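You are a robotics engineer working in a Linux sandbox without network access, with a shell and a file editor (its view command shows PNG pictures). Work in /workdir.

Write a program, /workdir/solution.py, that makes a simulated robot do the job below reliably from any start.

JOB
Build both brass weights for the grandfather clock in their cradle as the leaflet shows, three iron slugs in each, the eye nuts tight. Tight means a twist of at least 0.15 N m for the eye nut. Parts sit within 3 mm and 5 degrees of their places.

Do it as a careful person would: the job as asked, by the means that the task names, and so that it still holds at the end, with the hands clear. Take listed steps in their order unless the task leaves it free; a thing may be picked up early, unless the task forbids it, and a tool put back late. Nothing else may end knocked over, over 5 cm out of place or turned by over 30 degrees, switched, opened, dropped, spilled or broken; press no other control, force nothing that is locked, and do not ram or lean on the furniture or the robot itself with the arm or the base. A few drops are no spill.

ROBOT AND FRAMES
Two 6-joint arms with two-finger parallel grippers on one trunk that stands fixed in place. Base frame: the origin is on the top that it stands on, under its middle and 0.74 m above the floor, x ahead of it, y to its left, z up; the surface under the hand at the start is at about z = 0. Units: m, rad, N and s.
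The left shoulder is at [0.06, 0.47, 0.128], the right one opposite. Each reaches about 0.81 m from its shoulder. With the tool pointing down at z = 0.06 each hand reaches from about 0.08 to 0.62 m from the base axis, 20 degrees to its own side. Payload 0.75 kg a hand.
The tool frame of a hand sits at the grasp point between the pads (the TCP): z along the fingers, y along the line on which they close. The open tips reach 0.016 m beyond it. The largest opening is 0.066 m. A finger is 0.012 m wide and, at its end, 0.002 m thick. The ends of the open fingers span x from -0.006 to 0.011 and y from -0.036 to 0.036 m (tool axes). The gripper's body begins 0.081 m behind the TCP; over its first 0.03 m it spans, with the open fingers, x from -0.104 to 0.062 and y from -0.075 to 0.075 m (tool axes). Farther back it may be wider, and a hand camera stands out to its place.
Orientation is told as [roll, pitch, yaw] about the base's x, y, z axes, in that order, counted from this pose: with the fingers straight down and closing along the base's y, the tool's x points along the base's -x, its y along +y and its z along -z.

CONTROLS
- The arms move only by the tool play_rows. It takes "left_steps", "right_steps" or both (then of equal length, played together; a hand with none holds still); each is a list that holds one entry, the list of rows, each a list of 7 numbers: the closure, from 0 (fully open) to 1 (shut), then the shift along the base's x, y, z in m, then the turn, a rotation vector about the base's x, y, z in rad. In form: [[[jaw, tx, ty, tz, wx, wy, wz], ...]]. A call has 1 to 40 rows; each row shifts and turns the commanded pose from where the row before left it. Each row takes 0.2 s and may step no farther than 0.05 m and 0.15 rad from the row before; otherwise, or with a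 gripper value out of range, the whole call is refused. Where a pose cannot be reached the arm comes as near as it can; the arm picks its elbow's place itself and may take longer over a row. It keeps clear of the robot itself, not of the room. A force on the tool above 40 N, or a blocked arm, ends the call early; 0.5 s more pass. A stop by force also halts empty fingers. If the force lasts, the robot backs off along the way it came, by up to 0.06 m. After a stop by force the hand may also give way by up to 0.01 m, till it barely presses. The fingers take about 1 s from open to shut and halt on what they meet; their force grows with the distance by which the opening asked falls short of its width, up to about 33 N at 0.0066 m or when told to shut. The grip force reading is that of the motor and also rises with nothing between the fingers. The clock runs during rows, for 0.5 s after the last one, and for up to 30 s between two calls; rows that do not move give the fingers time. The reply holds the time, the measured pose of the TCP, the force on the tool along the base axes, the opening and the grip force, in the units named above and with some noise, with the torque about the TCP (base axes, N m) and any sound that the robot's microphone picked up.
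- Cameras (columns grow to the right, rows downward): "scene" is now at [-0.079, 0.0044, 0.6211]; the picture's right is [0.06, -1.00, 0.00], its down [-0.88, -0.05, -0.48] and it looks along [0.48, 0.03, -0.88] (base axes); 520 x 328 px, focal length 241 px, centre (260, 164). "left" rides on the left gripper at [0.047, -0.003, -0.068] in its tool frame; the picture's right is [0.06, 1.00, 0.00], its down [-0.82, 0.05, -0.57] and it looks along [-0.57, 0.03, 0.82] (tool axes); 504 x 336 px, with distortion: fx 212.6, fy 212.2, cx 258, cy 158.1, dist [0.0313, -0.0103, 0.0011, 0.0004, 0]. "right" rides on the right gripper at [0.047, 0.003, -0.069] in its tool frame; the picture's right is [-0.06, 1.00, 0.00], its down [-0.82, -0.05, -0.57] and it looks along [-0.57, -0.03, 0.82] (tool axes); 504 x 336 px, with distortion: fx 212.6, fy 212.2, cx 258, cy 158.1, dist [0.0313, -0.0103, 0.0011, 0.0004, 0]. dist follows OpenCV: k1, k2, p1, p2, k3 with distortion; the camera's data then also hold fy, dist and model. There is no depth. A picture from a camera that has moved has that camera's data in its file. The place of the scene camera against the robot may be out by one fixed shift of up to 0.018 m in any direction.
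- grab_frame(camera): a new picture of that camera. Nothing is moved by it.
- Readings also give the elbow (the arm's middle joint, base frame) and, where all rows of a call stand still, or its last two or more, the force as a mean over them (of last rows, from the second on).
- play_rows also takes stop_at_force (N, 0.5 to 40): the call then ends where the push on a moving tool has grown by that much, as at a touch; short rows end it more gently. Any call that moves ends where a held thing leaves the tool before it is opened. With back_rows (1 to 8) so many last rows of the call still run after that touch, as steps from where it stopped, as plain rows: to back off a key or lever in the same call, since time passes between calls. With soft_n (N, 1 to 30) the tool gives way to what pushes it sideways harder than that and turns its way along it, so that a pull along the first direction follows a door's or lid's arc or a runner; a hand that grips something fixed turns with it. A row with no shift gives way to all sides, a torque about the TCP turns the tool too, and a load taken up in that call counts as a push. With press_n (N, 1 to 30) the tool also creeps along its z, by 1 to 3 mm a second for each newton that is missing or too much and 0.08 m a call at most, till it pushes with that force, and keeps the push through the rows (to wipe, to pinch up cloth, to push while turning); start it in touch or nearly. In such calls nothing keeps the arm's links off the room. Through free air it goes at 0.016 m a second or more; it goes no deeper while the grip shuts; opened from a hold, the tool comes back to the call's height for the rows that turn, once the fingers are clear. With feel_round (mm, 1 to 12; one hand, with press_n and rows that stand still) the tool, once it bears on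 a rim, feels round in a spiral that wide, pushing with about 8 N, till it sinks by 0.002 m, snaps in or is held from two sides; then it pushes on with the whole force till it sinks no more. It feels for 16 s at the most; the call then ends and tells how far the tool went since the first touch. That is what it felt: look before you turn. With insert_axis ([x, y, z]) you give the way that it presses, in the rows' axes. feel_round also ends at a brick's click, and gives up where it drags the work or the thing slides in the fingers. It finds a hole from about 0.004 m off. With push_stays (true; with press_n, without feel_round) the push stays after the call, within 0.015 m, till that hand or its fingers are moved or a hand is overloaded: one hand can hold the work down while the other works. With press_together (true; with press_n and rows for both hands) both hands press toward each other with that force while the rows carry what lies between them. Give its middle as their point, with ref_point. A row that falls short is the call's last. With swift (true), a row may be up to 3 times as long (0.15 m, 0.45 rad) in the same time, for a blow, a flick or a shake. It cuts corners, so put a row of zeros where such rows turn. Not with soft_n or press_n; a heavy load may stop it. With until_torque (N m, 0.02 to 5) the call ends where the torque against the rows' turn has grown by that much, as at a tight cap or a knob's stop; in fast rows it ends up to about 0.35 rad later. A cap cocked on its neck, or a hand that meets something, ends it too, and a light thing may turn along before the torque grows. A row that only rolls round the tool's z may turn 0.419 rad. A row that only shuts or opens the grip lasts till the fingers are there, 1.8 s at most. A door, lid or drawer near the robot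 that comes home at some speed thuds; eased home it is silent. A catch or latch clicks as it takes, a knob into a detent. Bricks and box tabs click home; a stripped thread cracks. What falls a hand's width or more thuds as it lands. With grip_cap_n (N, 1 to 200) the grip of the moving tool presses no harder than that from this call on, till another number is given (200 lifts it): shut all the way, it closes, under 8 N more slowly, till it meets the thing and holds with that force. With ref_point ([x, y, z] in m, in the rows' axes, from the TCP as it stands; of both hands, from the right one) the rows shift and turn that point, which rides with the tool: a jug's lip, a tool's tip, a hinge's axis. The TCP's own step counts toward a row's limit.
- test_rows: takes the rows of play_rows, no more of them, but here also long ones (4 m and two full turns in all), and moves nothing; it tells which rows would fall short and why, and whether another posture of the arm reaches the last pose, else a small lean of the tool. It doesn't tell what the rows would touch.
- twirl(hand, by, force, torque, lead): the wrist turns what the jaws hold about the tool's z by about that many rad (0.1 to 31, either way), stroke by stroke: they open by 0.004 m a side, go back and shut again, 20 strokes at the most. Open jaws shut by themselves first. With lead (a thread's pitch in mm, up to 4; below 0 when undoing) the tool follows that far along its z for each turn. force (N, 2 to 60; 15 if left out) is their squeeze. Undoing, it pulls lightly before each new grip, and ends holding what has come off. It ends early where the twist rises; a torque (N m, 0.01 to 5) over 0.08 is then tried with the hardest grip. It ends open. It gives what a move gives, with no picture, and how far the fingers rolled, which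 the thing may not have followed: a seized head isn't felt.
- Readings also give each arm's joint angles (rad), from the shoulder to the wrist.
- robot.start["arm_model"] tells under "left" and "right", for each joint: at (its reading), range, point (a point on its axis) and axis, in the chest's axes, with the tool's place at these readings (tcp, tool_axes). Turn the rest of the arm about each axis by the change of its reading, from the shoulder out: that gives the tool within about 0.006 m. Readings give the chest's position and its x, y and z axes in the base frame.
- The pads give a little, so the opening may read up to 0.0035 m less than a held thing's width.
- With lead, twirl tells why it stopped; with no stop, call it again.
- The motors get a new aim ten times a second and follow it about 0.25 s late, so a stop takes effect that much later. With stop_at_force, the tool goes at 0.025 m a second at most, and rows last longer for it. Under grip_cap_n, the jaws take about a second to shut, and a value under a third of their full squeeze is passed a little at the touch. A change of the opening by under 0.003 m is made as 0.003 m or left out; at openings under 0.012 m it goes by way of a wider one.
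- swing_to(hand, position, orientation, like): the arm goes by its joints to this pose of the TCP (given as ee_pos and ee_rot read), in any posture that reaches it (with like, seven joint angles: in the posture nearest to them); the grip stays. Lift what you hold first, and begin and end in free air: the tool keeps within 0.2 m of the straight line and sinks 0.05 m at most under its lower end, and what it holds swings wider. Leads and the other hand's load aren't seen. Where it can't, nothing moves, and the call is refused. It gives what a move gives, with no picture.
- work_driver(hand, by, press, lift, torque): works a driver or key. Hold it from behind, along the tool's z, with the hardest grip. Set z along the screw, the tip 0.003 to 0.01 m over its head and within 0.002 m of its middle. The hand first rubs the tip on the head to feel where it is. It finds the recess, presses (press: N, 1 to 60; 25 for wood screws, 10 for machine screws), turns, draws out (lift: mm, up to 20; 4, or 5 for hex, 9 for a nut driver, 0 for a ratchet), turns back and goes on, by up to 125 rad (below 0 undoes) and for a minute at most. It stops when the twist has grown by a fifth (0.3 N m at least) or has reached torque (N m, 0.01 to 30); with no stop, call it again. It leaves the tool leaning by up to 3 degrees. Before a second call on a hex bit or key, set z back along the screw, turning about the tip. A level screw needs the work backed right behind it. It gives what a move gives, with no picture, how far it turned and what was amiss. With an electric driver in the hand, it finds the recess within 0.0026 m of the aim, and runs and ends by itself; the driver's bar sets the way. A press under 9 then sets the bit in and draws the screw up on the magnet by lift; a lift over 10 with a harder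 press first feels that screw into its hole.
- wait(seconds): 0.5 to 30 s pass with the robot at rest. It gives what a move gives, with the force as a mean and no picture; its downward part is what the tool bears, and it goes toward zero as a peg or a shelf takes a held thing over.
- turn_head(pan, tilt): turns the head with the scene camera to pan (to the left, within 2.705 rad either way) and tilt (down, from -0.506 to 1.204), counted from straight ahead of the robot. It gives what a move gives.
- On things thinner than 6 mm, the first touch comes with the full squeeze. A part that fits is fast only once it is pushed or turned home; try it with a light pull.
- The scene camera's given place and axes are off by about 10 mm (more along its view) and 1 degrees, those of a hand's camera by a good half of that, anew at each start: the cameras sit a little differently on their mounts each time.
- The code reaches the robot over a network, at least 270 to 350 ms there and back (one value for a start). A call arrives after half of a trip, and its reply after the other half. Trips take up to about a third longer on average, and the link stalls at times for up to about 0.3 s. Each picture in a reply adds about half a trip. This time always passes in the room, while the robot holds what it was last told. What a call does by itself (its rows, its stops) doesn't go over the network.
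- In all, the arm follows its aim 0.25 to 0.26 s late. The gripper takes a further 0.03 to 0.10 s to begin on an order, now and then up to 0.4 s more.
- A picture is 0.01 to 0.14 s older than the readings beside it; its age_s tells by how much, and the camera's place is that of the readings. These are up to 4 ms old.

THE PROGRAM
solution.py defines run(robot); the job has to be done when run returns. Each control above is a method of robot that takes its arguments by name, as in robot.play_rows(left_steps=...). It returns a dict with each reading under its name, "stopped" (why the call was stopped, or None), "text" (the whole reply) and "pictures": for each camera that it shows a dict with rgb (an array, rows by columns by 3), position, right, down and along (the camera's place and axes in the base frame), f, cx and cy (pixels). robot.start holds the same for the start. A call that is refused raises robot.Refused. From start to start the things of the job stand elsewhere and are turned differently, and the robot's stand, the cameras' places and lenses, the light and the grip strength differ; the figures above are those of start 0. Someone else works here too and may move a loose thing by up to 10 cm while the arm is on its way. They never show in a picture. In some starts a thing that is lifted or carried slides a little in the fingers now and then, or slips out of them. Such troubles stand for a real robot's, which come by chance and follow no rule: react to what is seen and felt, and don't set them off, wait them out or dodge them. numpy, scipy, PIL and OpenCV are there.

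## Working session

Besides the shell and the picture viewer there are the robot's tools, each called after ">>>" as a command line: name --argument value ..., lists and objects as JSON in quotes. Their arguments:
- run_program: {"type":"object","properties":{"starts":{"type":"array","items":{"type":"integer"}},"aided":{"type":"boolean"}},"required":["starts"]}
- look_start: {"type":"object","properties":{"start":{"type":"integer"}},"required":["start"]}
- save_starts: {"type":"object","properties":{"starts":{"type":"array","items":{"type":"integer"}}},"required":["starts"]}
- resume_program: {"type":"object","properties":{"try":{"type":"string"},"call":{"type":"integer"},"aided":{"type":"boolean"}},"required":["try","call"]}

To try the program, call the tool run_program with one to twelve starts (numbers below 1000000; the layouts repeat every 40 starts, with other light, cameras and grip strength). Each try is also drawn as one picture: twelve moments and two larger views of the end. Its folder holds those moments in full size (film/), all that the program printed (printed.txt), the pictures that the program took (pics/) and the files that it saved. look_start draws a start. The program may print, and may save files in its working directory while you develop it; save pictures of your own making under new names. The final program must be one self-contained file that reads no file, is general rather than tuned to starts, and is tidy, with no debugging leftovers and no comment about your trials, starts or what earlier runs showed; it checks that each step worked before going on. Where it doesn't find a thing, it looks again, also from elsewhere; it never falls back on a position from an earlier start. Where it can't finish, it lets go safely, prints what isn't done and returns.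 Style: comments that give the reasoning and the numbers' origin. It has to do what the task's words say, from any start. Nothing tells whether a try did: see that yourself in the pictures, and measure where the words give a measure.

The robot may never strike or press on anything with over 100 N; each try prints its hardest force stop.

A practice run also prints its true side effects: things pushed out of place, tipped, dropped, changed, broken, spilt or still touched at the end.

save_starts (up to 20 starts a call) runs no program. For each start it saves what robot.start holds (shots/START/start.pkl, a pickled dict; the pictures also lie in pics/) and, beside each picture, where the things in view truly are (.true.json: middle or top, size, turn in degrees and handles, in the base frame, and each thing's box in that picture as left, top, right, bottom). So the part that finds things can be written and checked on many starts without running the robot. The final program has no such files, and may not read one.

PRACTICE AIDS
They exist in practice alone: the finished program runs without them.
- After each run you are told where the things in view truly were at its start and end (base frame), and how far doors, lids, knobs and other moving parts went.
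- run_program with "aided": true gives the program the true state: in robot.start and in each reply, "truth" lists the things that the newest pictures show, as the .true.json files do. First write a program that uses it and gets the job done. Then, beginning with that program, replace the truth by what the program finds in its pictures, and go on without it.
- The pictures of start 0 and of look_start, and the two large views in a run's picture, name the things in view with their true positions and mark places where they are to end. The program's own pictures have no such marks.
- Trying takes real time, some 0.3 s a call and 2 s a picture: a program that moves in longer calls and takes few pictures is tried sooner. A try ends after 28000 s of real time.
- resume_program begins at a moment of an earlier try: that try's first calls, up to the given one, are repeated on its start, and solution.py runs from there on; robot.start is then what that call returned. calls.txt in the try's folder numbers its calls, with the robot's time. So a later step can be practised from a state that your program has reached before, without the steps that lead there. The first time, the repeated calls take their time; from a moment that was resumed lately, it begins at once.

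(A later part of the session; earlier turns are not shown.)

>>> run_program --starts '[0,13,29]' --aided true

```text
start 0: the program ran to its end; ended at 142 s after 82 calls; force stops 0; side effects: none; picture: runs/006_start0/film.png
truly, at the start (base frame, m): weight spindle middle [0.492, 0.391, 0.087], turned 69.0 degrees; iron slug middle [0.175, 0.237, 0.021], turned 1.0 degrees; iron slug middle [0.268, 0.457, 0.021], turned -2.0 degrees; iron slug middle [0.162, 0.009, 0.021], turned 44.0 degrees; brass shell middle [0.364, -0.131, 0.069], turned -153.0 degrees; brass top middle [0.351, -0.426, 0.008], turned -176.0 degrees; weight spindle middle [0.16, 0.117, 0.087], turned -7.0 degrees; iron slug middle [-0.003, 0.132, 0.021], turned -162.0 degrees; iron slug middle [0.257, 0.262, 0.021], turned -21.0 degrees; iron slug middle [0.383, -0.034, 0.021], turned -165.0 degrees; brass shell middle [0.429, -0.305, 0.069], turned -112.0 degrees; brass top middle [0.103, -0.12, 0.008], turned 139.0 degrees; eye nut middle [0.208, -0.379, 0.006], turned -3.0 degrees; eye nut middle [0.193, -0.086, 0.006], turned -95.0 degrees; parts board middle [0.39, 0.26, 0.009], turned -90.0 degrees; leaflet middle [0.558, 0.031, 0.133], turned -91.0 degrees
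truly, at the end (base frame, m): weight spindle middle [0.492, 0.391, 0.087], turned 69.0 degrees; iron slug middle [0.175, 0.237, 0.021], turned 1.0 degrees; iron slug middle [0.268, 0.457, 0.021], turned -2.0 degrees; iron slug middle [0.162, 0.009, 0.021], turned 44.0 degrees; brass shell middle [0.364, -0.131, 0.069], turned -153.0 degrees; brass top middle [0.351, -0.426, 0.008], turned -176.0 degrees; weight spindle middle [0.16, 0.117, 0.087], turned -7.0 degrees; iron slug middle [-0.003, 0.132, 0.021], turned -162.0 degrees; iron slug middle [0.257, 0.262, 0.021], turned -21.0 degrees; iron slug middle [0.383, -0.034, 0.021], turned -165.0 degrees; brass shell middle [0.429, -0.305, 0.069], turned -112.0 degrees; brass top middle [0.103, -0.12, 0.008], turned 139.0 degrees; eye nut middle [0.208, -0.379, 0.006], turned -3.0 degrees; eye nut middle [0.193, -0.086, 0.006], turned -95.0 degrees; parts board middle [0.39, 0.26, 0.009], turned -90.0 degrees

start 13: the program ran to its end; ended at 140 s after 82 calls; force stops 0; side effects: none; picture: runs/006_start13/film.png
truly, at the start (base frame, m): weight spindle middle [0.312, 0.073, 0.087], turned 103.0 degrees; iron slug middle [0.099, 0.331, 0.021], turned 42.0 degrees; iron slug middle [0.211, 0.081, 0.021], turned 30.0 degrees; iron slug middle [0.177, -0.043, 0.021], turned -173.0 degrees; brass shell middle [0.381, -0.021, 0.069], turned 143.0 degrees; brass top middle [0.209, -0.32, 0.008], turned -150.0 degrees; weight spindle middle [0.137, 0.172, 0.087], turned 176.0 degrees; iron slug middle [0.274, 0.221, 0.021], turned -110.0 degrees; iron slug middle [0.494, 0.211, 0.021], turned 132.0 degrees; iron slug middle [0.394, 0.345, 0.021], turned 83.0 degrees; brass shell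 middle [0.358, -0.367, 0.069], turned 27.0 degrees; brass top middle [0.237, -0.448, 0.008], turned 126.0 degrees; eye nut middle [0.373, -0.284, 0.006], turned 158.0 degrees; eye nut middle [0.115, -0.349, 0.006], turned 19.0 degrees; parts board middle [0.39, 0.16, 0.009], turned -90.0 degrees; leaflet middle [0.561, -0.107, 0.133], turned -90.0 degrees
truly, at the end (base frame, m): weight spindle middle [0.312, 0.073, 0.087], turned 103.0 degrees; iron slug middle [0.099, 0.331, 0.021], turned 42.0 degrees; iron slug middle [0.211, 0.081, 0.021], turned 30.0 degrees; iron slug middle [0.177, -0.043, 0.021], turned -173.0 degrees; brass shell middle [0.381, -0.021, 0.069], turned 143.0 degrees; brass top middle [0.209, -0.32, 0.008], turned -150.0 degrees; weight spindle middle [0.137, 0.172, 0.087], turned 176.0 degrees; iron slug middle [0.274, 0.221, 0.021], turned -110.0 degrees; iron slug middle [0.494, 0.211, 0.021], turned 132.0 degrees; iron slug middle [0.394, 0.345, 0.021], turned 83.0 degrees; brass shell middle [0.358, -0.367, 0.069], turned 27.0 degrees; brass top middle [0.237, -0.448, 0.008], turned 126.0 degrees; eye nut middle [0.373, -0.284, 0.006], turned 158.0 degrees; eye nut middle [0.115, -0.349, 0.006], turned 19.0 degrees; parts board middle [0.39, 0.16, 0.009], turned -90.0 degrees

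start 29: the program ran to its end; ended at 139 s after 82 calls; force stops 0; side effects: none; picture: runs/006_start29/film.png
truly, at the start (base frame, m): weight spindle middle [0.265, 0.232, 0.087], turned -175.0 degrees; iron slug middle [0.145, 0.133, 0.021], turned 100.0 degrees; iron slug middle [0.399, 0.397, 0.021], turned -119.0 degrees; iron slug middle [0.312, 0.125, 0.021], turned -13.0 degrees; brass shell middle [0.413, -0.094, 0.069], turned -154.0 degrees; brass top middle [0.235, 0.019, 0.008], turned 8.0 degrees; weight spindle middle [0.43, 0.022, 0.087], turned -120.0 degrees; iron slug middle [0.002, 0.231, 0.021], turned -150.0 degrees; iron slug middle [0.29, 0.358, 0.021], turned 53.0 degrees; iron slug middle [0.178, 0.348, 0.021], turned -118.0 degrees; brass shell middle [0.292, -0.218, 0.069], turned 110.0 degrees; brass top middle [0.425, -0.202, 0.008], turned -64.0 degrees; eye nut middle [0.608, -0.402, 0.006], turned -51.0 degrees; eye nut middle [0.434, -0.408, 0.006], turned 116.0 degrees; parts board middle [0.44, 0.21, 0.009], turned -90.0 degrees; leaflet middle [0.626, -0.031, 0.133], turned -92.0 degrees
truly, at the end (base frame, m): weight spindle middle [0.265, 0.232, 0.087], turned -175.0 degrees; iron slug middle [0.145, 0.133, 0.021], turned 100.0 degrees; iron slug middle [0.399, 0.397, 0.021], turned -119.0 degrees; iron slug middle [0.312, 0.125, 0.021], turned -13.0 degrees; brass shell middle [0.413, -0.094, 0.069], turned -154.0 degrees; brass top middle [0.235, 0.019, 0.008], turned 8.0 degrees; weight spindle middle [0.43, 0.022, 0.087], turned -120.0 degrees; iron slug middle [0.002, 0.231, 0.021], turned -150.0 degrees; iron slug middle [0.29, 0.358, 0.021], turned 53.0 degrees; iron slug middle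 [0.178, 0.348, 0.021], turned -118.0 degrees; brass shell middle [0.292, -0.218, 0.069], turned 110.0 degrees; brass top middle [0.425, -0.202, 0.008], turned -64.0 degrees; eye nut middle [0.608, -0.402, 0.006], turned -51.0 degrees; eye nut middle [0.434, -0.408, 0.006], turned 116.0 degrees; parts board middle [0.44, 0.21, 0.009], turned -90.0 degrees
```

```bash
cd /workdir; cat > dev/geo.py <<'E'
import numpy as np, cv2, pickle
from scipy.spatial.transform import Rotation as Rot
np.set_printoptions(precision=4,suppress=True,linewidth=200)
def campose(P):
    R=np.array([P['right'],P['down'],P['along']]).T
    U,_,Vt=np.linalg.svd(R); return np.array(P['position'],float),U@Vt
def intr(P):
    K=np.array([[P['f'],0,P['cx']],[0,P.get('fy',P['f']),P['cy']],[0,0,1.]])
    return K,np.array(P.get('dist',np.zeros(5)),float)
def proj(P,X,pose=None):
    t,R=pose or campose(P); K,d=intr(P)
    c=(np.atleast_2d(X)-t)@R
    x=c[:,0]/c[:,2]; y=c[:,1]/c[:,2]; r2=x*x+y*y
    k=1+d[0]*r2+d[1]*r2*r2+d[4]*r2**3
    xd=x*k+2*d[2]*x*y+d[3]*(r2+2*x*x); yd=y*k+d[2]*(r2+2*y*y)+2*d[3]*x*y
    uv=np.c_[K[0,0]*xd+K[0,2],K[1,1]*yd+K[1,2]]
    uv[(c[:,2]<0.01)|(r2>2.6)]=np.nan
    return uv
def circ(c,r,z,n=48):
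    a=np.arange(n)*2*np.pi/n
    return np.c_[c[0]+r*np.cos(a),c[1]+r*np.sin(a),np.full(n,z)]
PROF={'iron slug':[(0.0243,0),(0.0243,0.042)],'brass shell':[(0.028,0),(0.028,0.138)],'brass top':[(0.0285,0.004),(0.0285,0.010)],'weight spindle':[(0.0285,0.014),(0.0285,0.019)]}
def draw(P,things,pose=None,s=2):
    m=cv2.resize(P['rgb'][:,:,::-1],None,fx=s,fy=s,interpolation=cv2.INTER_CUBIC)
    for t in things:
        for r,z in PROF.get(t['name'],[]):
            uv=proj(P,circ(t['centre'],r,z),pose)
            if np.isfinite(uv).all(): cv2.polylines(m,[np.int32(((uv+.5)*s-.5)*16)],True,(255,0,255),1,cv2.LINE_AA,4)
    return m
E
python3 - <<'E'
import sys; sys.path.insert(0,'dev')
from geo import *
log=pickle.load(open('runs/006_start13/log.pkl','rb'))
print(len(log),[len(l[4]) for l in log])
T=log[0][4]
ims=[draw(l[2],T,s=1)[::-1,::-1] for l in log[1:]]
ims=ims[:8]+ims[19:27]
cv2.imwrite('pics/s.png',np.vstack([np.hstack(ims[i*4:i*4+4]) for i in range(4)]))
E
```

```text
39 [15, 15, 15, 15, 16, 16, 16, 16, 16, 16, 16, 16, 16, 15, 15, 15, 15, 15, 15, 15, 15, 16, 16, 16, 16, 16, 16, 16, 16, 16, 16, 16, 16, 16, 16, 16, 16, 16, 15]
```

View /workdir/pics/s.png

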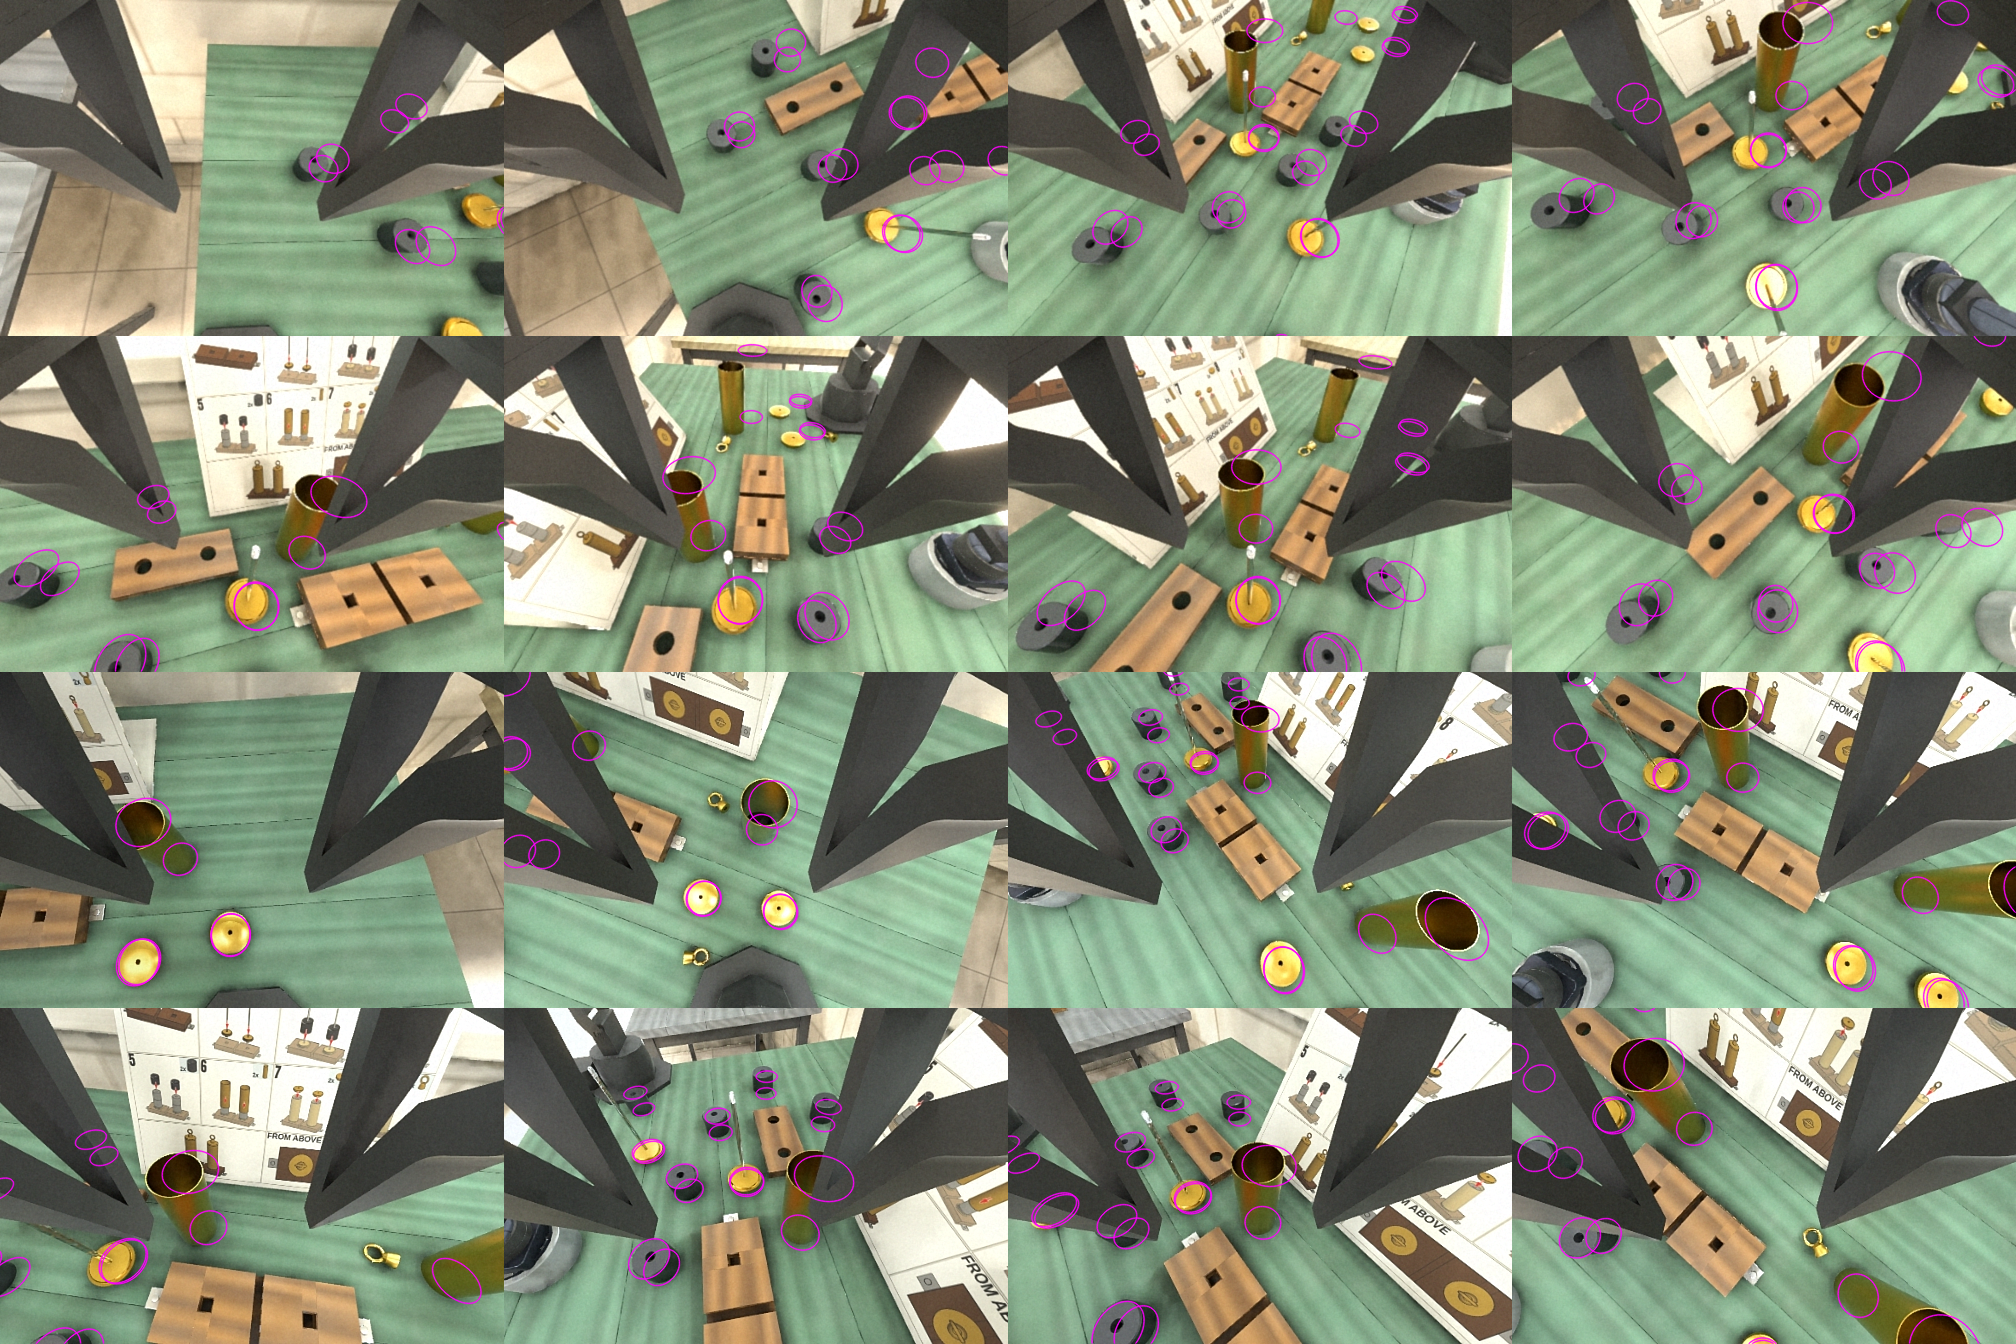

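```bash
cd /workdir; python3 - <<'E'
import sys; sys.path.insert(0,'dev')
from geo import *
def mode(rgb):
    f=cv2.GaussianBlur(rgb.astype(np.float32),(0,0),1.0)+4
    a=np.log(f[...,1]/f[...,0]); b=np.log(f[...,1]/f[...,2])
    m=(a>0.08)&(a+b>0.3)&(b<0.6)&(f[...,1]>35)
    return m.mean(),np.median(a[m]),np.median(b[m]),np.std(a[m]),np.std(b[m]),np.median(f[...,1][m])
for s in range(0,40,2):
    d=pickle.load(open(f'shots/{s}/start.pkl','rb'))
    print(s,[np.round(mode(d['pictures'][c]['rgb']),2) for c in ('left','right')],d['pictures']['left']['f'],d['pictures']['right']['f'],d['pictures']['left']['dist'][:2])
log=pickle.load(open('runs/006_start13/log.pkl','rb'))
for l in log[1::4]: print(l[0],np.round(mode(l[2]['rgb']),2))
ims=[]
for s in range(0,40):
    d=pickle.load(open(f'shots/{s}/start.pkl','rb'))
    ims.append(cv2.resize(d['pictures']['left' if s%2 else 'right']['rgb'][::-1,::-1,::-1],None,fx=.5,fy=.5,interpolation=cv2.INTER_AREA))
cv2.imwrite('pics/s.png',np.vstack([np.hstack(ims[i*8:i*8+8]) for i in range(5)]))
E
```

```text
0 [array([ 0.32,  0.17,  0.24,  0.02,  0.02, 94.61]), array([  0.37,   0.18,   0.24,   0.02,   0.02, 118.14])] 212.6 212.6 [ 0.0313 -0.0103]
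2 [array([  0.37,   0.19,   0.31,   0.02,   0.02, 130.86]), array([  0.4 ,   0.22,   0.28,   0.02,   0.01, 117.56])] 212.6 212.6 [ 0.0313 -0.0103]
4 [array([  0.38,   0.23,   0.2 ,   0.03,   0.02, 136.42]), array([  0.39,   0.19,   0.21,   0.02,   0.04, 136.34])] 212.6 212.6 [ 0.0313 -0.0103]
6 [array([  0.34,   0.25,   0.22,   0.03,   0.02, 133.58]), array([  0.3 ,   0.21,   0.24,   0.02,   0.03, 136.23])] 212.6 212.6 [ 0.0313 -0.0103]
8 [array([  0.4 ,   0.18,   0.31,   0.02,   0.02, 133.09]), array([  0.38,   0.17,   0.28,   0.03,   0.03, 127.08])] 212.6 212.6 [ 0.0313 -0.0103]
10 [array([  0.35,   0.22,   0.27,   0.03,   0.02, 116.22]), array([  0.37,   0.24,   0.24,   0.03,   0.03, 108.03])] 212.6 212.6 [ 0.0313 -0.0103]
12 [array([  0.32,   0.16,   0.24,   0.02,   0.02, 148.78]), array([  0.32,   0.16,   0.26,   0.02,   0.02, 144.8 ])] 212.6 212.6 [ 0.0313 -0.0103]
14 [array([  0.32,   0.21,   0.29,   0.03,   0.02, 129.5 ]), array([  0.26,   0.21,   0.27,   0.03,   0.03, 104.9 ])] 212.6 212.6 [ 0.0313 -0.0103]
16 [array([  0.41,   0.17,   0.27,   0.03,   0.02, 132.87]), array([  0.34,   0.21,   0.28,   0.02,   0.02, 132.96])] 212.6 212.6 [ 0.0313 -0.0103]
18 [array([  0.41,   0.17,   0.32,   0.03,   0.03, 113.44]), array([  0.37,   0.16,   0.33,   0.03,   0.03, 116.79])] 212.6 212.6 [ 0.0313 -0.0103]
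20 [array([  0.33,   0.21,   0.24,   0.02,   0.02, 142.08]), array([  0.36,   0.19,   0.23,   0.03,   0.02, 126.28])] 212.6 212.6 [ 0.0313 -0.0103]
22 [array([  0.41,   0.22,   0.19,   0.02,   0.02, 148.83]), array([  0.37,   0.21,   0.18,   0.02,   0.03, 131.15])] 212.6 212.6 [ 0.0313 -0.0103]
24 [array([  0.36,   0.17,   0.27,   0.02,   0.02, 128.09]), array([  0.37,   0.22,   0.23,   0.02,   0.03, 134.89])] 212.6 212.6 [ 0.0313 -0.0103]
26 [array([  0.38,   0.22,   0.21,   0.02,   0.02, 150.48]), array([  0.37,   0.21,   0.19,   0.02,   0.05, 158.33])] 212.6 212.6 [ 0.0313 -0.0103]
28 [array([  0.34,   0.18,   0.26,   0.02,   0.02, 145.96]), array([  0.36,   0.14,   0.26,   0.02,   0.03, 177.07])] 212.6 212.6 [ 0.0313 -0.0103]
30 [array([ 0.3 ,  0.19,  0.28,  0.03,  0.03, 90.53]), array([  0.29,   0.17,   0.3 ,   0.02,   0.02, 133.58])] 212.6 212.6 [ 0.0313 -0.0103]
32 [array([  0.36,   0.18,   0.22,   0.02,   0.01, 189.11]), array([  0.35,   0.18,   0.23,   0.03,   0.03, 154.79])] 212.6 212.6 [ 0.0313 -0.0103]
34 [array([  0.37,   0.21,   0.3 ,   0.02,   0.02, 109.57]), array([  0.33,   0.18,   0.28,   0.03,   0.02, 105.51])] 212.6 212.6 [ 0.0313 -0.0103]
36 [array([  0.33,   0.26,   0.19,   0.03,   0.02, 117.7 ]), array([  0.41,   0.21,   0.22,   0.02,   0.02, 161.44])] 212.6 212.6 [ 0.0313 -0.0103]
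38 [array([  0.32,   0.25,   0.21,   0.03,   0.02, 116.42]), array([  0.36,   0.21,   0.22,   0.03,   0.02, 109.31])] 212.6 212.6 [ 0.0313 -0.0103]
left00 [  0.35   0.21   0.24   0.02   0.02 170.46]
left04 [  0.33   0.2    0.24   0.02   0.02 165.47]
left08 [  0.41   0.2    0.24   0.02   0.02 162.78]
left12 [  0.34   0.21   0.26   0.02   0.02 139.18]
left16 [  0.47   0.2    0.24   0.02   0.02 177.  ]
right01 [  0.52   0.24   0.2    0.02   0.03 184.15]
right05 [  0.33   0.24   0.2    0.03   0.03 160.58]
right09 [  0.35   0.23   0.19   0.02   0.02 171.74]
right13 [  0.25   0.24   0.21   0.03   0.03 155.16]
right17 [  0.39   0.24   0.2    0.03   0.04 155.73]
```

View /workdir/pics/s.png

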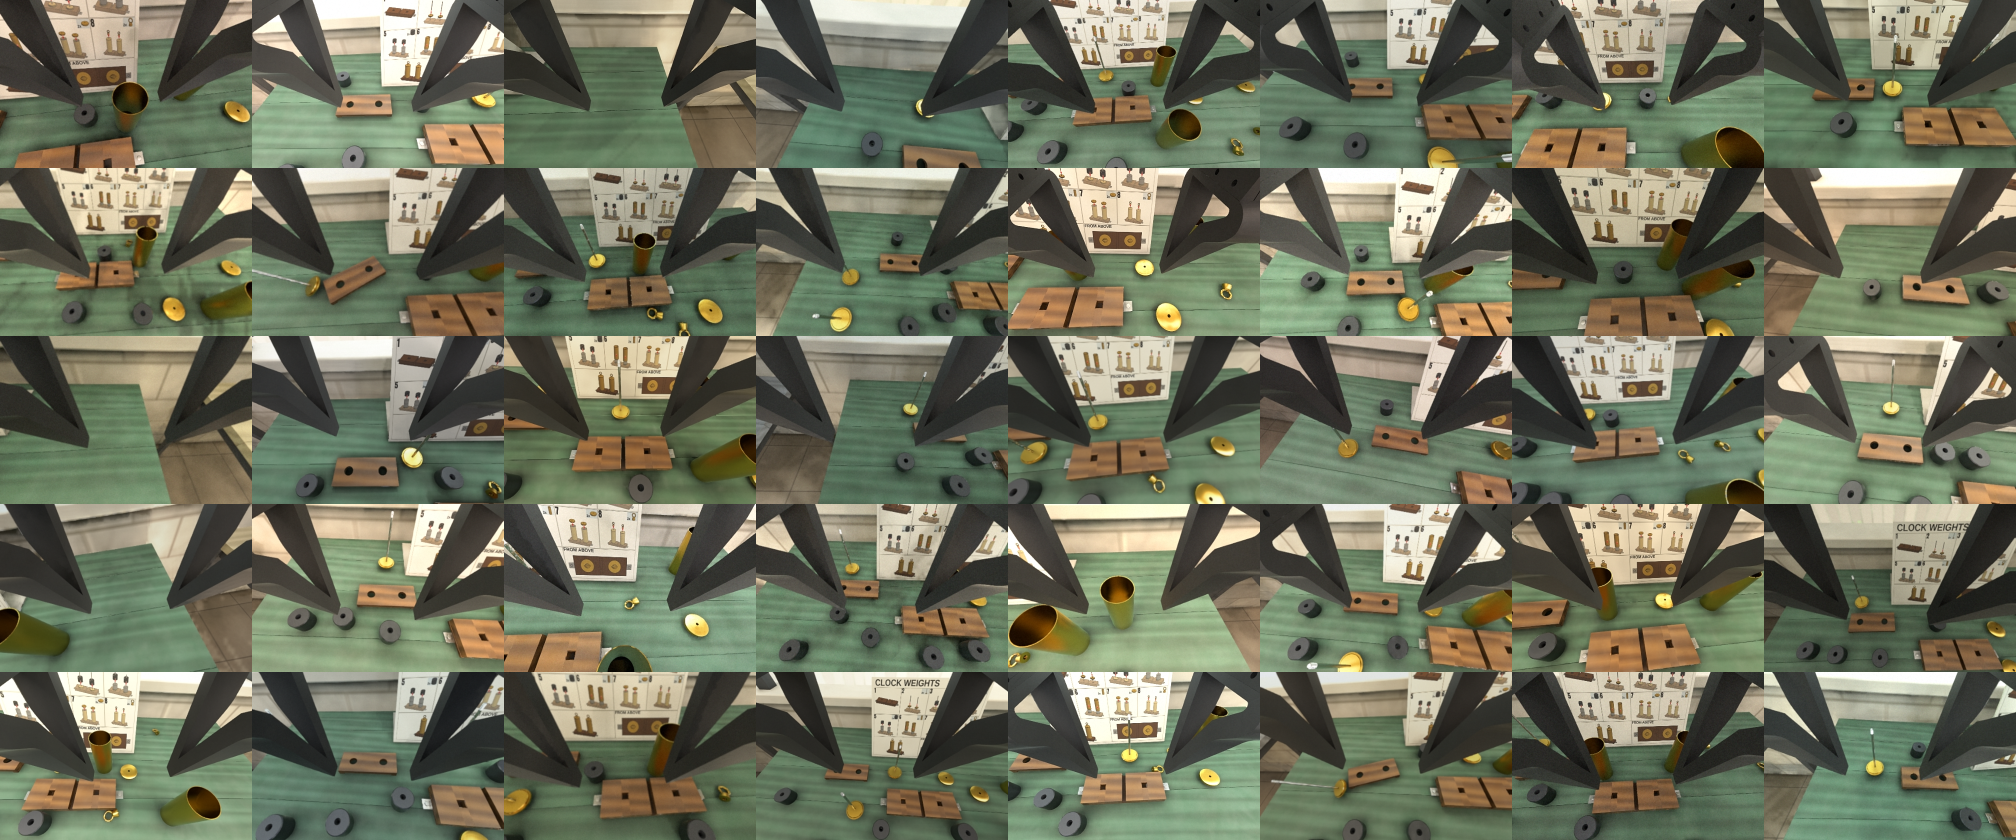

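```bash
cd /workdir; cat > dev/kin.py <<'E'
from geo import *
R0=np.diag([-1.,1,-1])
def rpy2R(r): return Rot.from_euler('xyz',r).as_matrix()@R0
IDX=[0,1,3,4,5,6]
def rv(w): return cv2.Rodrigues(np.asarray(w,float))[0]
def fk(model,q):
    """q: 6 joints -> p,R, axes, points"""
    R=np.eye(3); t=np.array([0,0,0.128]); ax=[];pt=[]
    for k,i in enumerate(IDX):
        a=np.array(model['axis'][i]); a/=np.linalg.norm(a); p=np.array(model['point'][i])
        ax.append(R@a); pt.append(R@p+t)
        Ri=rv(a*(q[k]-model['at'][i])); t=t+R@(p-Ri@p); R=R@Ri
    A=np.array(model['tool_axes']).T; U,_,V=np.linalg.svd(A)
    return R@np.array(model['tcp'])+t,R@U@V,np.array(ax),np.array(pt)
E
python3 - <<'E'
import sys; sys.path.insert(0,'dev')
from kin import *
M={'left':[],'right':[]}
for s in range(40):
    d=pickle.load(open(f'shots/{s}/start.pkl','rb'))
    for c in M:
        t,R=campose(d['pictures'][c]); p=np.array(d[c+'_ee_pos']); Rt=rpy2R(d[c+'_ee_rot'])
        M[c].append(np.r_[Rt.T@(t-p),(Rt.T@R)[:,2],(Rt.T@R)[:,0]])
for c in M:
    m=np.array(M[c]); print(c,'\n',m.mean(0),'\n',m.std(0),'\n',m.min(0),'\n',m.max(0))
print(np.array(M['left'])[:14])
st=pickle.load(open('shots/13/start.pkl','rb'))
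log=pickle.load(open('runs/006_start13/log.pkl','rb'))
for l in log[1:20:2]:
    c=l[1]; q=np.array(l[3][c+'_joint angles'])[IDX]
    p,R,_,_=fk(st['arm_model'][c],q)
    t,Rc=campose(l[2]); Rt=rpy2R(l[3][c+'_ee_rot']); pt=np.array(l[3][c+'_ee_pos'])
    print((p-pt)*1000,np.degrees(Rot.from_matrix(R@Rt.T).as_rotvec()),Rt.T@(t-pt)*1000,(Rt.T@Rc)[:,2],l[2]['age_s'])
for s in (0,13,29,5):
    st=pickle.load(open(f'shots/{s}/start.pkl','rb'))
    for c in ('left','right'):
        p,R,ax,pt=fk(st['arm_model'][c],np.zeros(6)); print(s,c,p,pt[[1,2,4]].ravel(),R.ravel().round(3))
print(ax)
st=pickle.load(open(f'shots/1/start.pkl','rb')); print(st.keys()); print(st['arm_model']['left']['point'])
E
```

```text
left 
 [ 0.047  -0.0028 -0.0685 -0.5738  0.0345  0.8183  0.0599  0.9982 -0.0001] 
 [0.0003 0.0002 0.0004 0.0009 0.001  0.0006 0.0011 0.0001 0.0011] 
 [ 0.0456 -0.0033 -0.0689 -0.5764  0.0324  0.8165  0.0575  0.9981 -0.0025] 
 [ 0.0474 -0.0024 -0.0668 -0.5719  0.0365  0.8196  0.062   0.9983  0.0022]
right 
 [ 0.0471  0.0028 -0.0675 -0.5738 -0.0345  0.8183 -0.06    0.9982  0.    ] 
 [0.0006 0.0007 0.0002 0.0007 0.0011 0.0005 0.001  0.0001 0.0011] 
 [ 0.0461  0.0017 -0.0678 -0.5755 -0.0369  0.817  -0.0622  0.9981 -0.0027] 
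 [ 0.0482  0.004  -0.0669 -0.5726 -0.0321  0.8192 -0.058   0.9983  0.0021]
[[ 0.047  -0.0029 -0.0687 -0.5728  0.0353  0.8189  0.0614  0.9981 -0.0001]
 [ 0.0472 -0.0025 -0.0686 -0.5739  0.0351  0.8182  0.0605  0.9982 -0.0004]
 [ 0.0468 -0.0026 -0.0685 -0.5723  0.0334  0.8194  0.0582  0.9983 -0.0001]
 [ 0.0472 -0.0031 -0.0687 -0.5742  0.0344  0.818   0.0596  0.9982 -0.0001]
 [ 0.0473 -0.0031 -0.0687 -0.5739  0.0352  0.8181  0.0599  0.9982 -0.0009]
 [ 0.0472 -0.0031 -0.0686 -0.5734  0.0342  0.8186  0.0587  0.9983 -0.0006]
 [ 0.0473 -0.0031 -0.0689 -0.5754  0.0348  0.8171  0.0606  0.9982  0.0002]
 [ 0.0472 -0.0029 -0.0686 -0.5742  0.0335  0.818   0.0585  0.9983  0.0002]
 [ 0.0474 -0.0028 -0.0686 -0.5735  0.0358  0.8184  0.062   0.9981 -0.0003]
 [ 0.0467 -0.003  -0.0686 -0.5735  0.0359  0.8184  0.0616  0.9981 -0.0007]
 [ 0.047  -0.003  -0.0685 -0.5737  0.036   0.8183  0.0601  0.9982 -0.0017]
 [ 0.0471 -0.0028 -0.0687 -0.574   0.0345  0.8181  0.0617  0.9981  0.0013]
 [ 0.0474 -0.0028 -0.0686 -0.5734  0.0346  0.8185  0.0598  0.9982 -0.0003]
 [ 0.0471 -0.0026 -0.0689 -0.5737  0.0345  0.8183  0.0609  0.9981  0.0006]]
[-0.2317  0.0246 -0.0099] [ 0.0693  0.0983 -0.041 ] [ 47.1427  -2.7216 -68.6547] [-0.5739  0.0353  0.8182] 0.021
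[-0.1076  0.347   0.0553] [-0.0136 -0.1131 -0.0297] [ 47.1862  -2.8444 -68.1814] [-0.5745  0.036   0.8177] 0.031
[0.3998 0.1091 0.4769] [-0.043  -0.0628 -0.0086] [ 47.1234  -2.8069 -68.3889] [-0.5741  0.0353  0.818 ] 0.045
[ 0.0438  0.1606 -0.6783] [0.0504 0.1123 0.0193] [ 47.2466  -2.8614 -68.4829] [-0.5742  0.0357  0.8179] 0.02
[-0.1795 -0.0253 -0.2603] [-0.0058  0.0767  0.0412] [ 47.3126  -2.9285 -68.3539] [-0.5748  0.0352  0.8176] 0.049
[ 0.3816 -0.1288 -0.0481] [0.0071 0.0145 0.1062] [ 47.0172  -2.6048 -68.768 ] [-0.5732  0.0341  0.8187] 0.027
[0.0748 0.2762 0.1016] [ 0.0219 -0.0518  0.0144] [ 47.3494  -2.9993 -68.6427] [-0.5737  0.0353  0.8183] 0.025
[ 0.1941  0.3338 -0.023 ] [-0.0411 -0.0414 -0.0118] [ 47.3076  -2.3894 -68.5887] [-0.575   0.0338  0.8175] 0.025
[ 0.1725 -0.0747 -0.3813] [ 0.0143  0.0552 -0.0069] [ 47.0654  -2.8419 -68.6522] [-0.5733  0.0361  0.8185] 0.017
[-0.1615  0.1188 -0.0391] [-0.0379 -0.0713 -0.0043] [ 47.242   -2.8782 -68.374 ] [-0.5747  0.0349  0.8176] 0.041
0 left [0.1195 0.47   0.9278] [0.06   0.47   0.128  0.1196 0.47   0.4281 0.1196 0.47   0.728 ] [ 1.     0.001 -0.001 -0.001  1.     0.     0.001 -0.     1.   ]
0 right [ 0.1194 -0.47    0.9278] [ 0.06   -0.47    0.128   0.1195 -0.47    0.428   0.1195 -0.47    0.7281] [ 1.    -0.001 -0.001  0.001  1.    -0.     0.001  0.     1.   ]
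13 left [0.1194 0.47   0.9277] [0.06   0.47   0.128  0.1195 0.47   0.428  0.1196 0.47   0.728 ] [ 1.     0.001 -0.001 -0.001  1.     0.     0.001 -0.     1.   ]
13 right [ 0.1195 -0.4701  0.9278] [ 0.06   -0.47    0.128   0.1195 -0.47    0.428   0.1196 -0.47    0.7281] [ 1.    -0.001 -0.001  0.001  1.    -0.     0.001  0.     1.   ]
29 left [0.1194 0.47   0.9278] [0.06   0.47   0.128  0.1195 0.47   0.4281 0.1196 0.47   0.7281] [ 1.     0.001 -0.001 -0.001  1.    -0.     0.001  0.     1.   ]
29 right [ 0.1196 -0.47    0.9278] [ 0.06   -0.47    0.128   0.1196 -0.47    0.4281  0.1196 -0.47    0.7281] [ 1.    -0.001 -0.001  0.001  1.    -0.     0.001  0.     1.   ]
5 left [0.1193 0.4699 0.9277] [0.06   0.47   0.128  0.1196 0.4699 0.428  0.1195 0.47   0.728 ] [ 1.     0.001 -0.001 -0.001  1.    -0.     0.001  0.     1.   ]
5 right [ 0.1194 -0.47    0.9278] [ 0.06   -0.47    0.128   0.1195 -0.47    0.4281  0.1195 -0.47    0.728 ] [ 1.    -0.001 -0.001  0.001  1.    -0.     0.001  0.     1.   ]
[[ 0.      0.      1.    ]
 [-0.0001  1.      0.    ]
 [-0.0001  1.      0.    ]
 [-0.     -0.0001  1.    ]
 [-0.0001  1.      0.    ]
 [ 0.0001 -0.      1.    ]]
dict_keys(['stopped', 'text', 'clock', 'left_ee_pos', 'left_ee_rot', 'left_ft_force', 'left_wrist_torque', 'left_opening', 'left_gripper_force', 'left_joint angles', 'left_elbow', 'right_ee_pos', 'right_ee_rot', 'right_ft_force', 'right_wrist_torque', 'right_opening', 'right_gripper_force', 'right_joint angles', 'right_elbow', 'chest position', 'chest axes', 'pictures', 'arm_model'])
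[[0.06, 0.47, -0.048], [0.06, 0.47, 0.0], [0.06, 0.47, 0.0], [0.1286, 0.3866, 0.2862], [0.2552, 0.2326, 0.3023], [0.3185, 0.1556, 0.3104], [0.3169, 0.1573, 0.2057]]
```

```bash
cd /workdir; cat > dev/fit.py <<'E'
from kin import *
from scipy.optimize import least_squares
SH={'left':np.array([0.06,0.47,0.128]),'right':np.array([0.06,-0.47,0.128])}
def fk2(side,q):
    s=-1 if side=='left' else 1
    axes=[(0,0,s),(0,1,0),(0,1,0),(0,0,s),(0,1,0),(0,0,s)]
    offs=[(0,0,0),(0.05955,0,0.3),(0,0,0.3),(0,0,0),(0,0,0),(0,0,0.1998)]
    R=np.eye(3); p=SH[side].copy(); A=[];Pp=[]
    for a,o,x in zip(axes,offs,q):
        A.append(R@a); Pp.append(p.copy()); R=R@rv(np.array(a)*x); p=p+R@o
    return p,R,np.array(A),np.array(Pp)
def chroma(rgb,s=0.8):
    f=cv2.GaussianBlur(rgb.astype(np.float32),(0,0),s)+4
    a=np.log(f[...,1]/f[...,0]); b=np.log(f[...,1]/f[...,2])
    m=(a>0.08)&(a+b>0.3)&(b<0.6)&(f[...,1]>35)
    if m.mean()>0.02: a0,b0=np.median(a[m]),np.median(b[m])
    else: a0,b0=0.2,0.25
    return a-a0,b-b0,f[...,1]/ (np.median(f[...,1][m]) if m.mean()>0.02 else 128)
def samp(img,uv):
    return cv2.remap(img,uv[...,0].astype(np.float32),uv[...,1].astype(np.float32),cv2.INTER_CUBIC,borderMode=cv2.BORDER_REPLICATE)
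def hull(P,pose,X):
    uv=proj(P,X,pose)
    if not np.isfinite(uv).all(): return None
    idx=cv2.convexHull(uv.astype(np.float32),returnPoints=False)[:,0]
    pts=[];ns=[]
    c=uv[idx].mean(0)
    for i,j in zip(idx,np.roll(idx,-1)):
        d=uv[j]-uv[i]; L=np.hypot(*d)
        if L<1e-3: continue
        n=np.array([d[1],-d[0]])/L
        if n@(uv[i]-c)<0:n=-n
        k=max(1,int(L/3))
        for t in (np.arange(k)+.5)/k: pts.append(X[i]+(X[j]-X[i])*t); ns.append(n)
    return np.array(pts),np.array(ns)
def find_edges(img,tab,uv,n,reach):
    s=np.arange(-reach-3,reach+3.01,0.5)
    g=uv[:,None]+n[:,None]*s[None,:,None]
    tg=np.c_[-n[:,1],n[:,0]][:,None]
    v=(samp(img,g)+samp(img,g+tg)+samp(img,g-tg))/3; t=samp(tab,g)
    d=np.linalg.norm(v[:,2:]-v[:,:-2],axis=2)[:,5:-5]
    # table outside, not inside
    sc=d*np.clip(t[:,12:],0,1)*np.clip(1-t[:,:-12],0,1)
    k=np.clip(sc.argmax(1),1,sc.shape[1]-2); r=np.arange(len(k))
    for _ in range(2): k=np.clip(k+(d[r,k+1]>d[r,k])*1-(d[r,k-1]>d[r,k])*1,1,sc.shape[1]-2)
    a,b,c=d[r,k-1],d[r,k],d[r,k+1]
    off=s[6:-6][k]+0.5*np.clip((a-c)/(2*(a-2*b+c)-1e-6),-1,1)
    ok=(sc[r,k]>5)&(uv[:,0]>4)&(uv[:,0]<499)&(uv[:,1]>4)&(uv[:,1]<331)
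    return off,ok
E
cat > dev/an1.py <<'E'
import sys; sys.path.insert(0,'dev')
from fit import *
DIM=dict(sr=0.0243,sh=0.042,hr=0.028,tr=0.0285,t0=0.004,t1=0.010,d0=0.016,d1=0.021)
def body(t,D=DIM):
    c=t['centre']; n=t['name']
    if n=='iron slug': return np.vstack([circ(c,D['sr'],0,64),circ(c,D['sr'],D['sh'],64)])
    if n=='brass shell': return np.vstack([circ(c,D['hr'],0,64),circ(c,D['hr'],0.138,64)])
    if n=='brass top': return np.vstack([circ(c,D['tr'],D['t0'],64),circ(c,D['tr'],D['t1'],64)])
def model_pose(side,q,P,x):
    p,R,_,_=fk2(side,q); t,Rc=campose(P)
    mt=R.T@(t-p); mR=R.T@Rc
    p2,R2,_,_=fk2(side,q+x[:6])
    return p2+R2@(mt+x[6:9]),R2@rv(x[9:12])@mR
res={}
for st in (0,13,29):
    log=pickle.load(open(f'runs/006_start{st}/log.pkl','rb'))
    T=[]
    for l in log:
        for t in l[4]:
            if not any(o['centre']==t['centre'] for o in T): T.append(t)
    for side in ('left','right'):
        V=[]
        for l in log:
            if l[1]!=side: continue
            P=l[2]; a,b,g=chroma(P['rgb']); q=np.array(l[3][side+'_joint angles'])[IDX]
            tab=np.exp(-(a/0.13)**4-(b/0.16)**4).astype(np.float32)
            br=((b-a>0.55)&(g>1.0)).astype(np.uint8); br=cv2.morphologyEx(br,cv2.MORPH_CLOSE,np.ones((7,7)))
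            n,lab,stt,cen=cv2.connectedComponentsWithStats(br)
            bl=[cen[i] for i in range(1,n) if stt[i,4]>150 and stt[i,4]>0.55*stt[i,2]*stt[i,3] and stt[i,0]>1 and stt[i,1]>1 and stt[i,0]+stt[i,2]<503 and stt[i,1]+stt[i,3]<335]
            V.append(dict(P=P,q=q,tab=tab,img=P['rgb'].astype(np.float32),bl=np.array(bl).reshape(-1,2),name=l[0]))
        B=np.array([[*t['centre'][:2],0.01 if t['name']=='brass top' else 0.02] for t in T if t['name'] in('brass top','weight spindle')])
        x=np.zeros(12); sig=np.r_[[0.03]*6,[0.006]*3,[0.01]*3]
        for thr in (40,15,8):
            M=[]
            for v in V:
                uv=proj(v['P'],B,model_pose(side,v['q'],v['P'],x))
                for b in v['bl']:
                    d=np.nan_to_num(np.linalg.norm(uv-b,axis=1),nan=999)
                    if d.min()<thr: M.append((v,B[d.argmin()],b))
            f=lambda x:np.r_[np.concatenate([(proj(v['P'],X,model_pose(side,v['q'],v['P'],x))[0]-b)/2 for v,X,b in M]),x/sig]
            x=least_squares(f,x,loss='soft_l1',x_scale=sig).x
        def collect(v,pose,reach):
            Xs=[];N=[];U=[];ID=[]
            for k,t in enumerate(T):
                X=body(t)
                if X is None: continue
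                h=hull(v['P'],pose,X)
                if h is None: continue
                X,n=h; uv=proj(v['P'],X,pose); off,ok=find_edges(v['img'],v['tab'],uv,n,reach)
                if ok.sum()<12: continue
                Xs.append(X[ok]);N.append(n[ok]);U.append(uv[ok]+n[ok]*off[ok,None]);ID.append(np.full(ok.sum(),k))
            if not Xs: return None
            return np.vstack(Xs),np.vstack(N),np.vstack(U),np.concatenate(ID)
        for reach in (6,4,3):
            for v in V: v['e']=collect(v,model_pose(side,v['q'],v['P'],x),reach)
            W=[v for v in V if v['e'] is not None]
            f=lambda x:np.r_[np.concatenate([np.nan_to_num(((proj(v['P'],v['e'][0],model_pose(side,v['q'],v['P'],x))-v['e'][2])*v['e'][1]).sum(1)) for v in W]),x/sig*3]
            r=least_squares(f,x,loss='cauchy',x_scale=sig,f_scale=1.0); x=r.x
        print(st,side,'off deg',np.degrees(x[:6]).round(2),'mount mm',(x[6:9]*1000).round(1),np.degrees(x[9:]).round(2),'med res',np.median(abs(r.fun)).round(2))
        for v in W:
            t0,R0_=model_pose(side,v['q'],v['P'],x); y=np.zeros(6); s6=np.r_[[0.003]*3,[0.01]*3]
            for reach in (5,3,2):
                e=collect(v,(t0+y[:3],rv(y[3:])@R0_),reach)
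                if e is None: break
                f=lambda y:np.r_[np.nan_to_num(((proj(v['P'],e[0],(t0+y[:3],rv(y[3:])@R0_))-e[2])*e[1]).sum(1)),y/s6]
                r=least_squares(f,y,loss='cauchy',x_scale=s6,f_scale=0.5); y=r.x
            v['pose']=(t0+y[:3],rv(y[3:])@R0_); v['e']=e
            if e is not None and st==13: print('   ',v['name'],len(set(e[3])),len(e[3]),(y[:3]*1000).round(1),np.degrees(y[3:]).round(2),np.median(abs(r.fun)).round(2))
        res[st,side]=(x,[{k:v[k] for k in('P','q','e','pose','name')} for v in W if v['e'] is not None],T)
pickle.dump(res,open('dev/an1.pkl','wb'))
E
time python3 dev/an1.py
```

```text
0 left off deg [ 2.35  0.02  0.14 -5.36 -1.92  0.27] mount mm [-1.2 -5.1  1.9] [-0.1   0.82 -0.03] med res 0.82
0 right off deg [-1.35  0.73 -1.09  2.14  2.53  3.37] mount mm [ 2.3 -3.7  2. ] [-0.66 -0.16  0.03] med res 0.77
13 left off deg [-0.38 -0.77  0.5   1.99 -1.08 -5.17] mount mm [ 2.1  0.6 -5. ] [-0.2  -0.05 -0.02] med res 0.59
    left00 3 125 [ 0.5 -4.3  7.4] [1.21 0.28 0.23] 0.32
    left01 4 179 [-1.4  1.6  0.5] [-0.23 -0.24  0.04] 0.24
    left02 8 447 [-0.7 -2.   1.5] [0.1  0.04 0.08] 0.4
    left03 9 314 [-1.9 -0.9 -2. ] [ 0.02 -0.29  0.07] 0.25
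    left04 3 91 [-0.8  0.1 -1.3] [ 0.08 -0.11  0.01] 0.17
    left05 6 341 [-2.6 -0.6 -0.6] [ 0.13 -0.37  0.12] 0.29
    left06 6 272 [0.2 0.1 0.4] [0.02 0.18 0.02] 0.35
    left07 7 346 [ 0.2  1.5 -1. ] [-0.2   0.07  0.  ] 0.33
    left08 3 120 [-0.7  1.4 -0.4] [ 0.01 -0.16  0.07] 0.18
    left09 8 435 [-2.3  0.   0.1] [-0.02 -0.44  0.04] 0.35
    left10 5 237 [ 0.4  2.1 -1.5] [-0.28  0.39  0.2 ] 0.39
    left11 6 286 [-0.4  1.  -0.3] [-0.16 -0.01  0.05] 0.33
    left12 6 250 [0.7 1.4 1.5] [-0.12  0.14 -0.08] 0.28
    left13 6 262 [-0.4  0.7  2.8] [0.02 0.09 0.04] 0.28
    left14 5 249 [ 1.1 -4.1  3.4] [0.79 0.64 0.06] 0.38
    left15 7 371 [-1.1  0.4  2.2] [ 0.17 -0.27  0.08] 0.43
    left16 5 212 [0.3 1.6 0.6] [0.05 0.07 0.08] 0.42
    left17 10 512 [-0.1  1.8  1.7] [ 0.02 -0.11 -0.03] 0.42
    left18 3 123 [ 9.5 -9.5 11.2] [2.03 1.74 0.13] 0.24
13 right off deg [-0.53  0.71 -0.81  0.42  1.96  0.62] mount mm [-3.3 -9.7 -1.3] [-1.02 -0.45 -0.04] med res 0.62
    right00 3 199 [-1.  1. -4.] [ 0.15 -0.41 -0.01] 0.31
    right01 4 243 [ 3.6 -0.4 -1.4] [0.06 0.42 0.12] 0.43
    right02 8 501 [ 2.5 -1.1  1.3] [-0.2   0.42  0.02] 0.32
    right03 5 314 [-0.7 -1.8 -0.3] [ 0.04 -0.12  0.09] 0.3
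    right04 2 83 [-0.1 -0.2  0.8] [-0.07 -0.26  0.09] 0.21
    right05 7 359 [-1.3 -0.6  3.1] [-0.2  -0.09  0.02] 0.38
    right06 6 254 [ 0.5 -1.1  2.4] [ 0.    0.23 -0.02] 0.28
    right07 5 252 [ 3.1 -1.   1.5] [0.05 0.64 0.11] 0.31
    right08 3 145 [25.3 -2.9 -3.8] [ 0.76  3.63 -0.86] 0.46
    right09 6 346 [-0.8 -1.4  3.4] [-0.19 -0.09  0.01] 0.35
    right10 5 255 [-2.3 -3.  -0.1] [ 0.35 -0.66  0.  ] 0.54
    right11 5 293 [ 2.7 -1.5  1.1] [0.1  0.51 0.11] 0.4
    right12 6 279 [ 2.4 -0.6 -0.3] [0.17 0.38 0.11] 0.31
    right13 6 302 [ 1.6 -1.9 -0.1] [0.05 0.3  0.11] 0.41
    right14 3 125 [0.3 1.1 0.2] [-0.16  0.05 -0.01] 0.16
    right15 7 388 [-0.6 -0.3  0. ] [ 0.02  0.03 -0.08] 0.32
    right16 3 151 [-1.5  2.   1.7] [-0.18 -0.7   0.22] 0.39
    right17 10 525 [-0.   0.4  0.9] [ 0.05 -0.28  0.15] 0.4
    right18 3 195 [-0.5  1.4 -3.7] [ 0.04 -0.33 -0.02] 0.26
29 left off deg [ 0.11  0.85 -0.84 -1.33  1.39  2.23] mount mm [  4.2   1.8 -12.5] [ 0.04  0.56 -0.04] med res 0.61
29 right off deg [-0.11  0.6  -0.4  -1.02  1.57 -1.47] mount mm [ 9.8 -2.2 -8.8] [ 0.39  0.1  -0.02] med res 0.65
real	0m30.236s
user	0m38.216s
sys	0m0.370s
```

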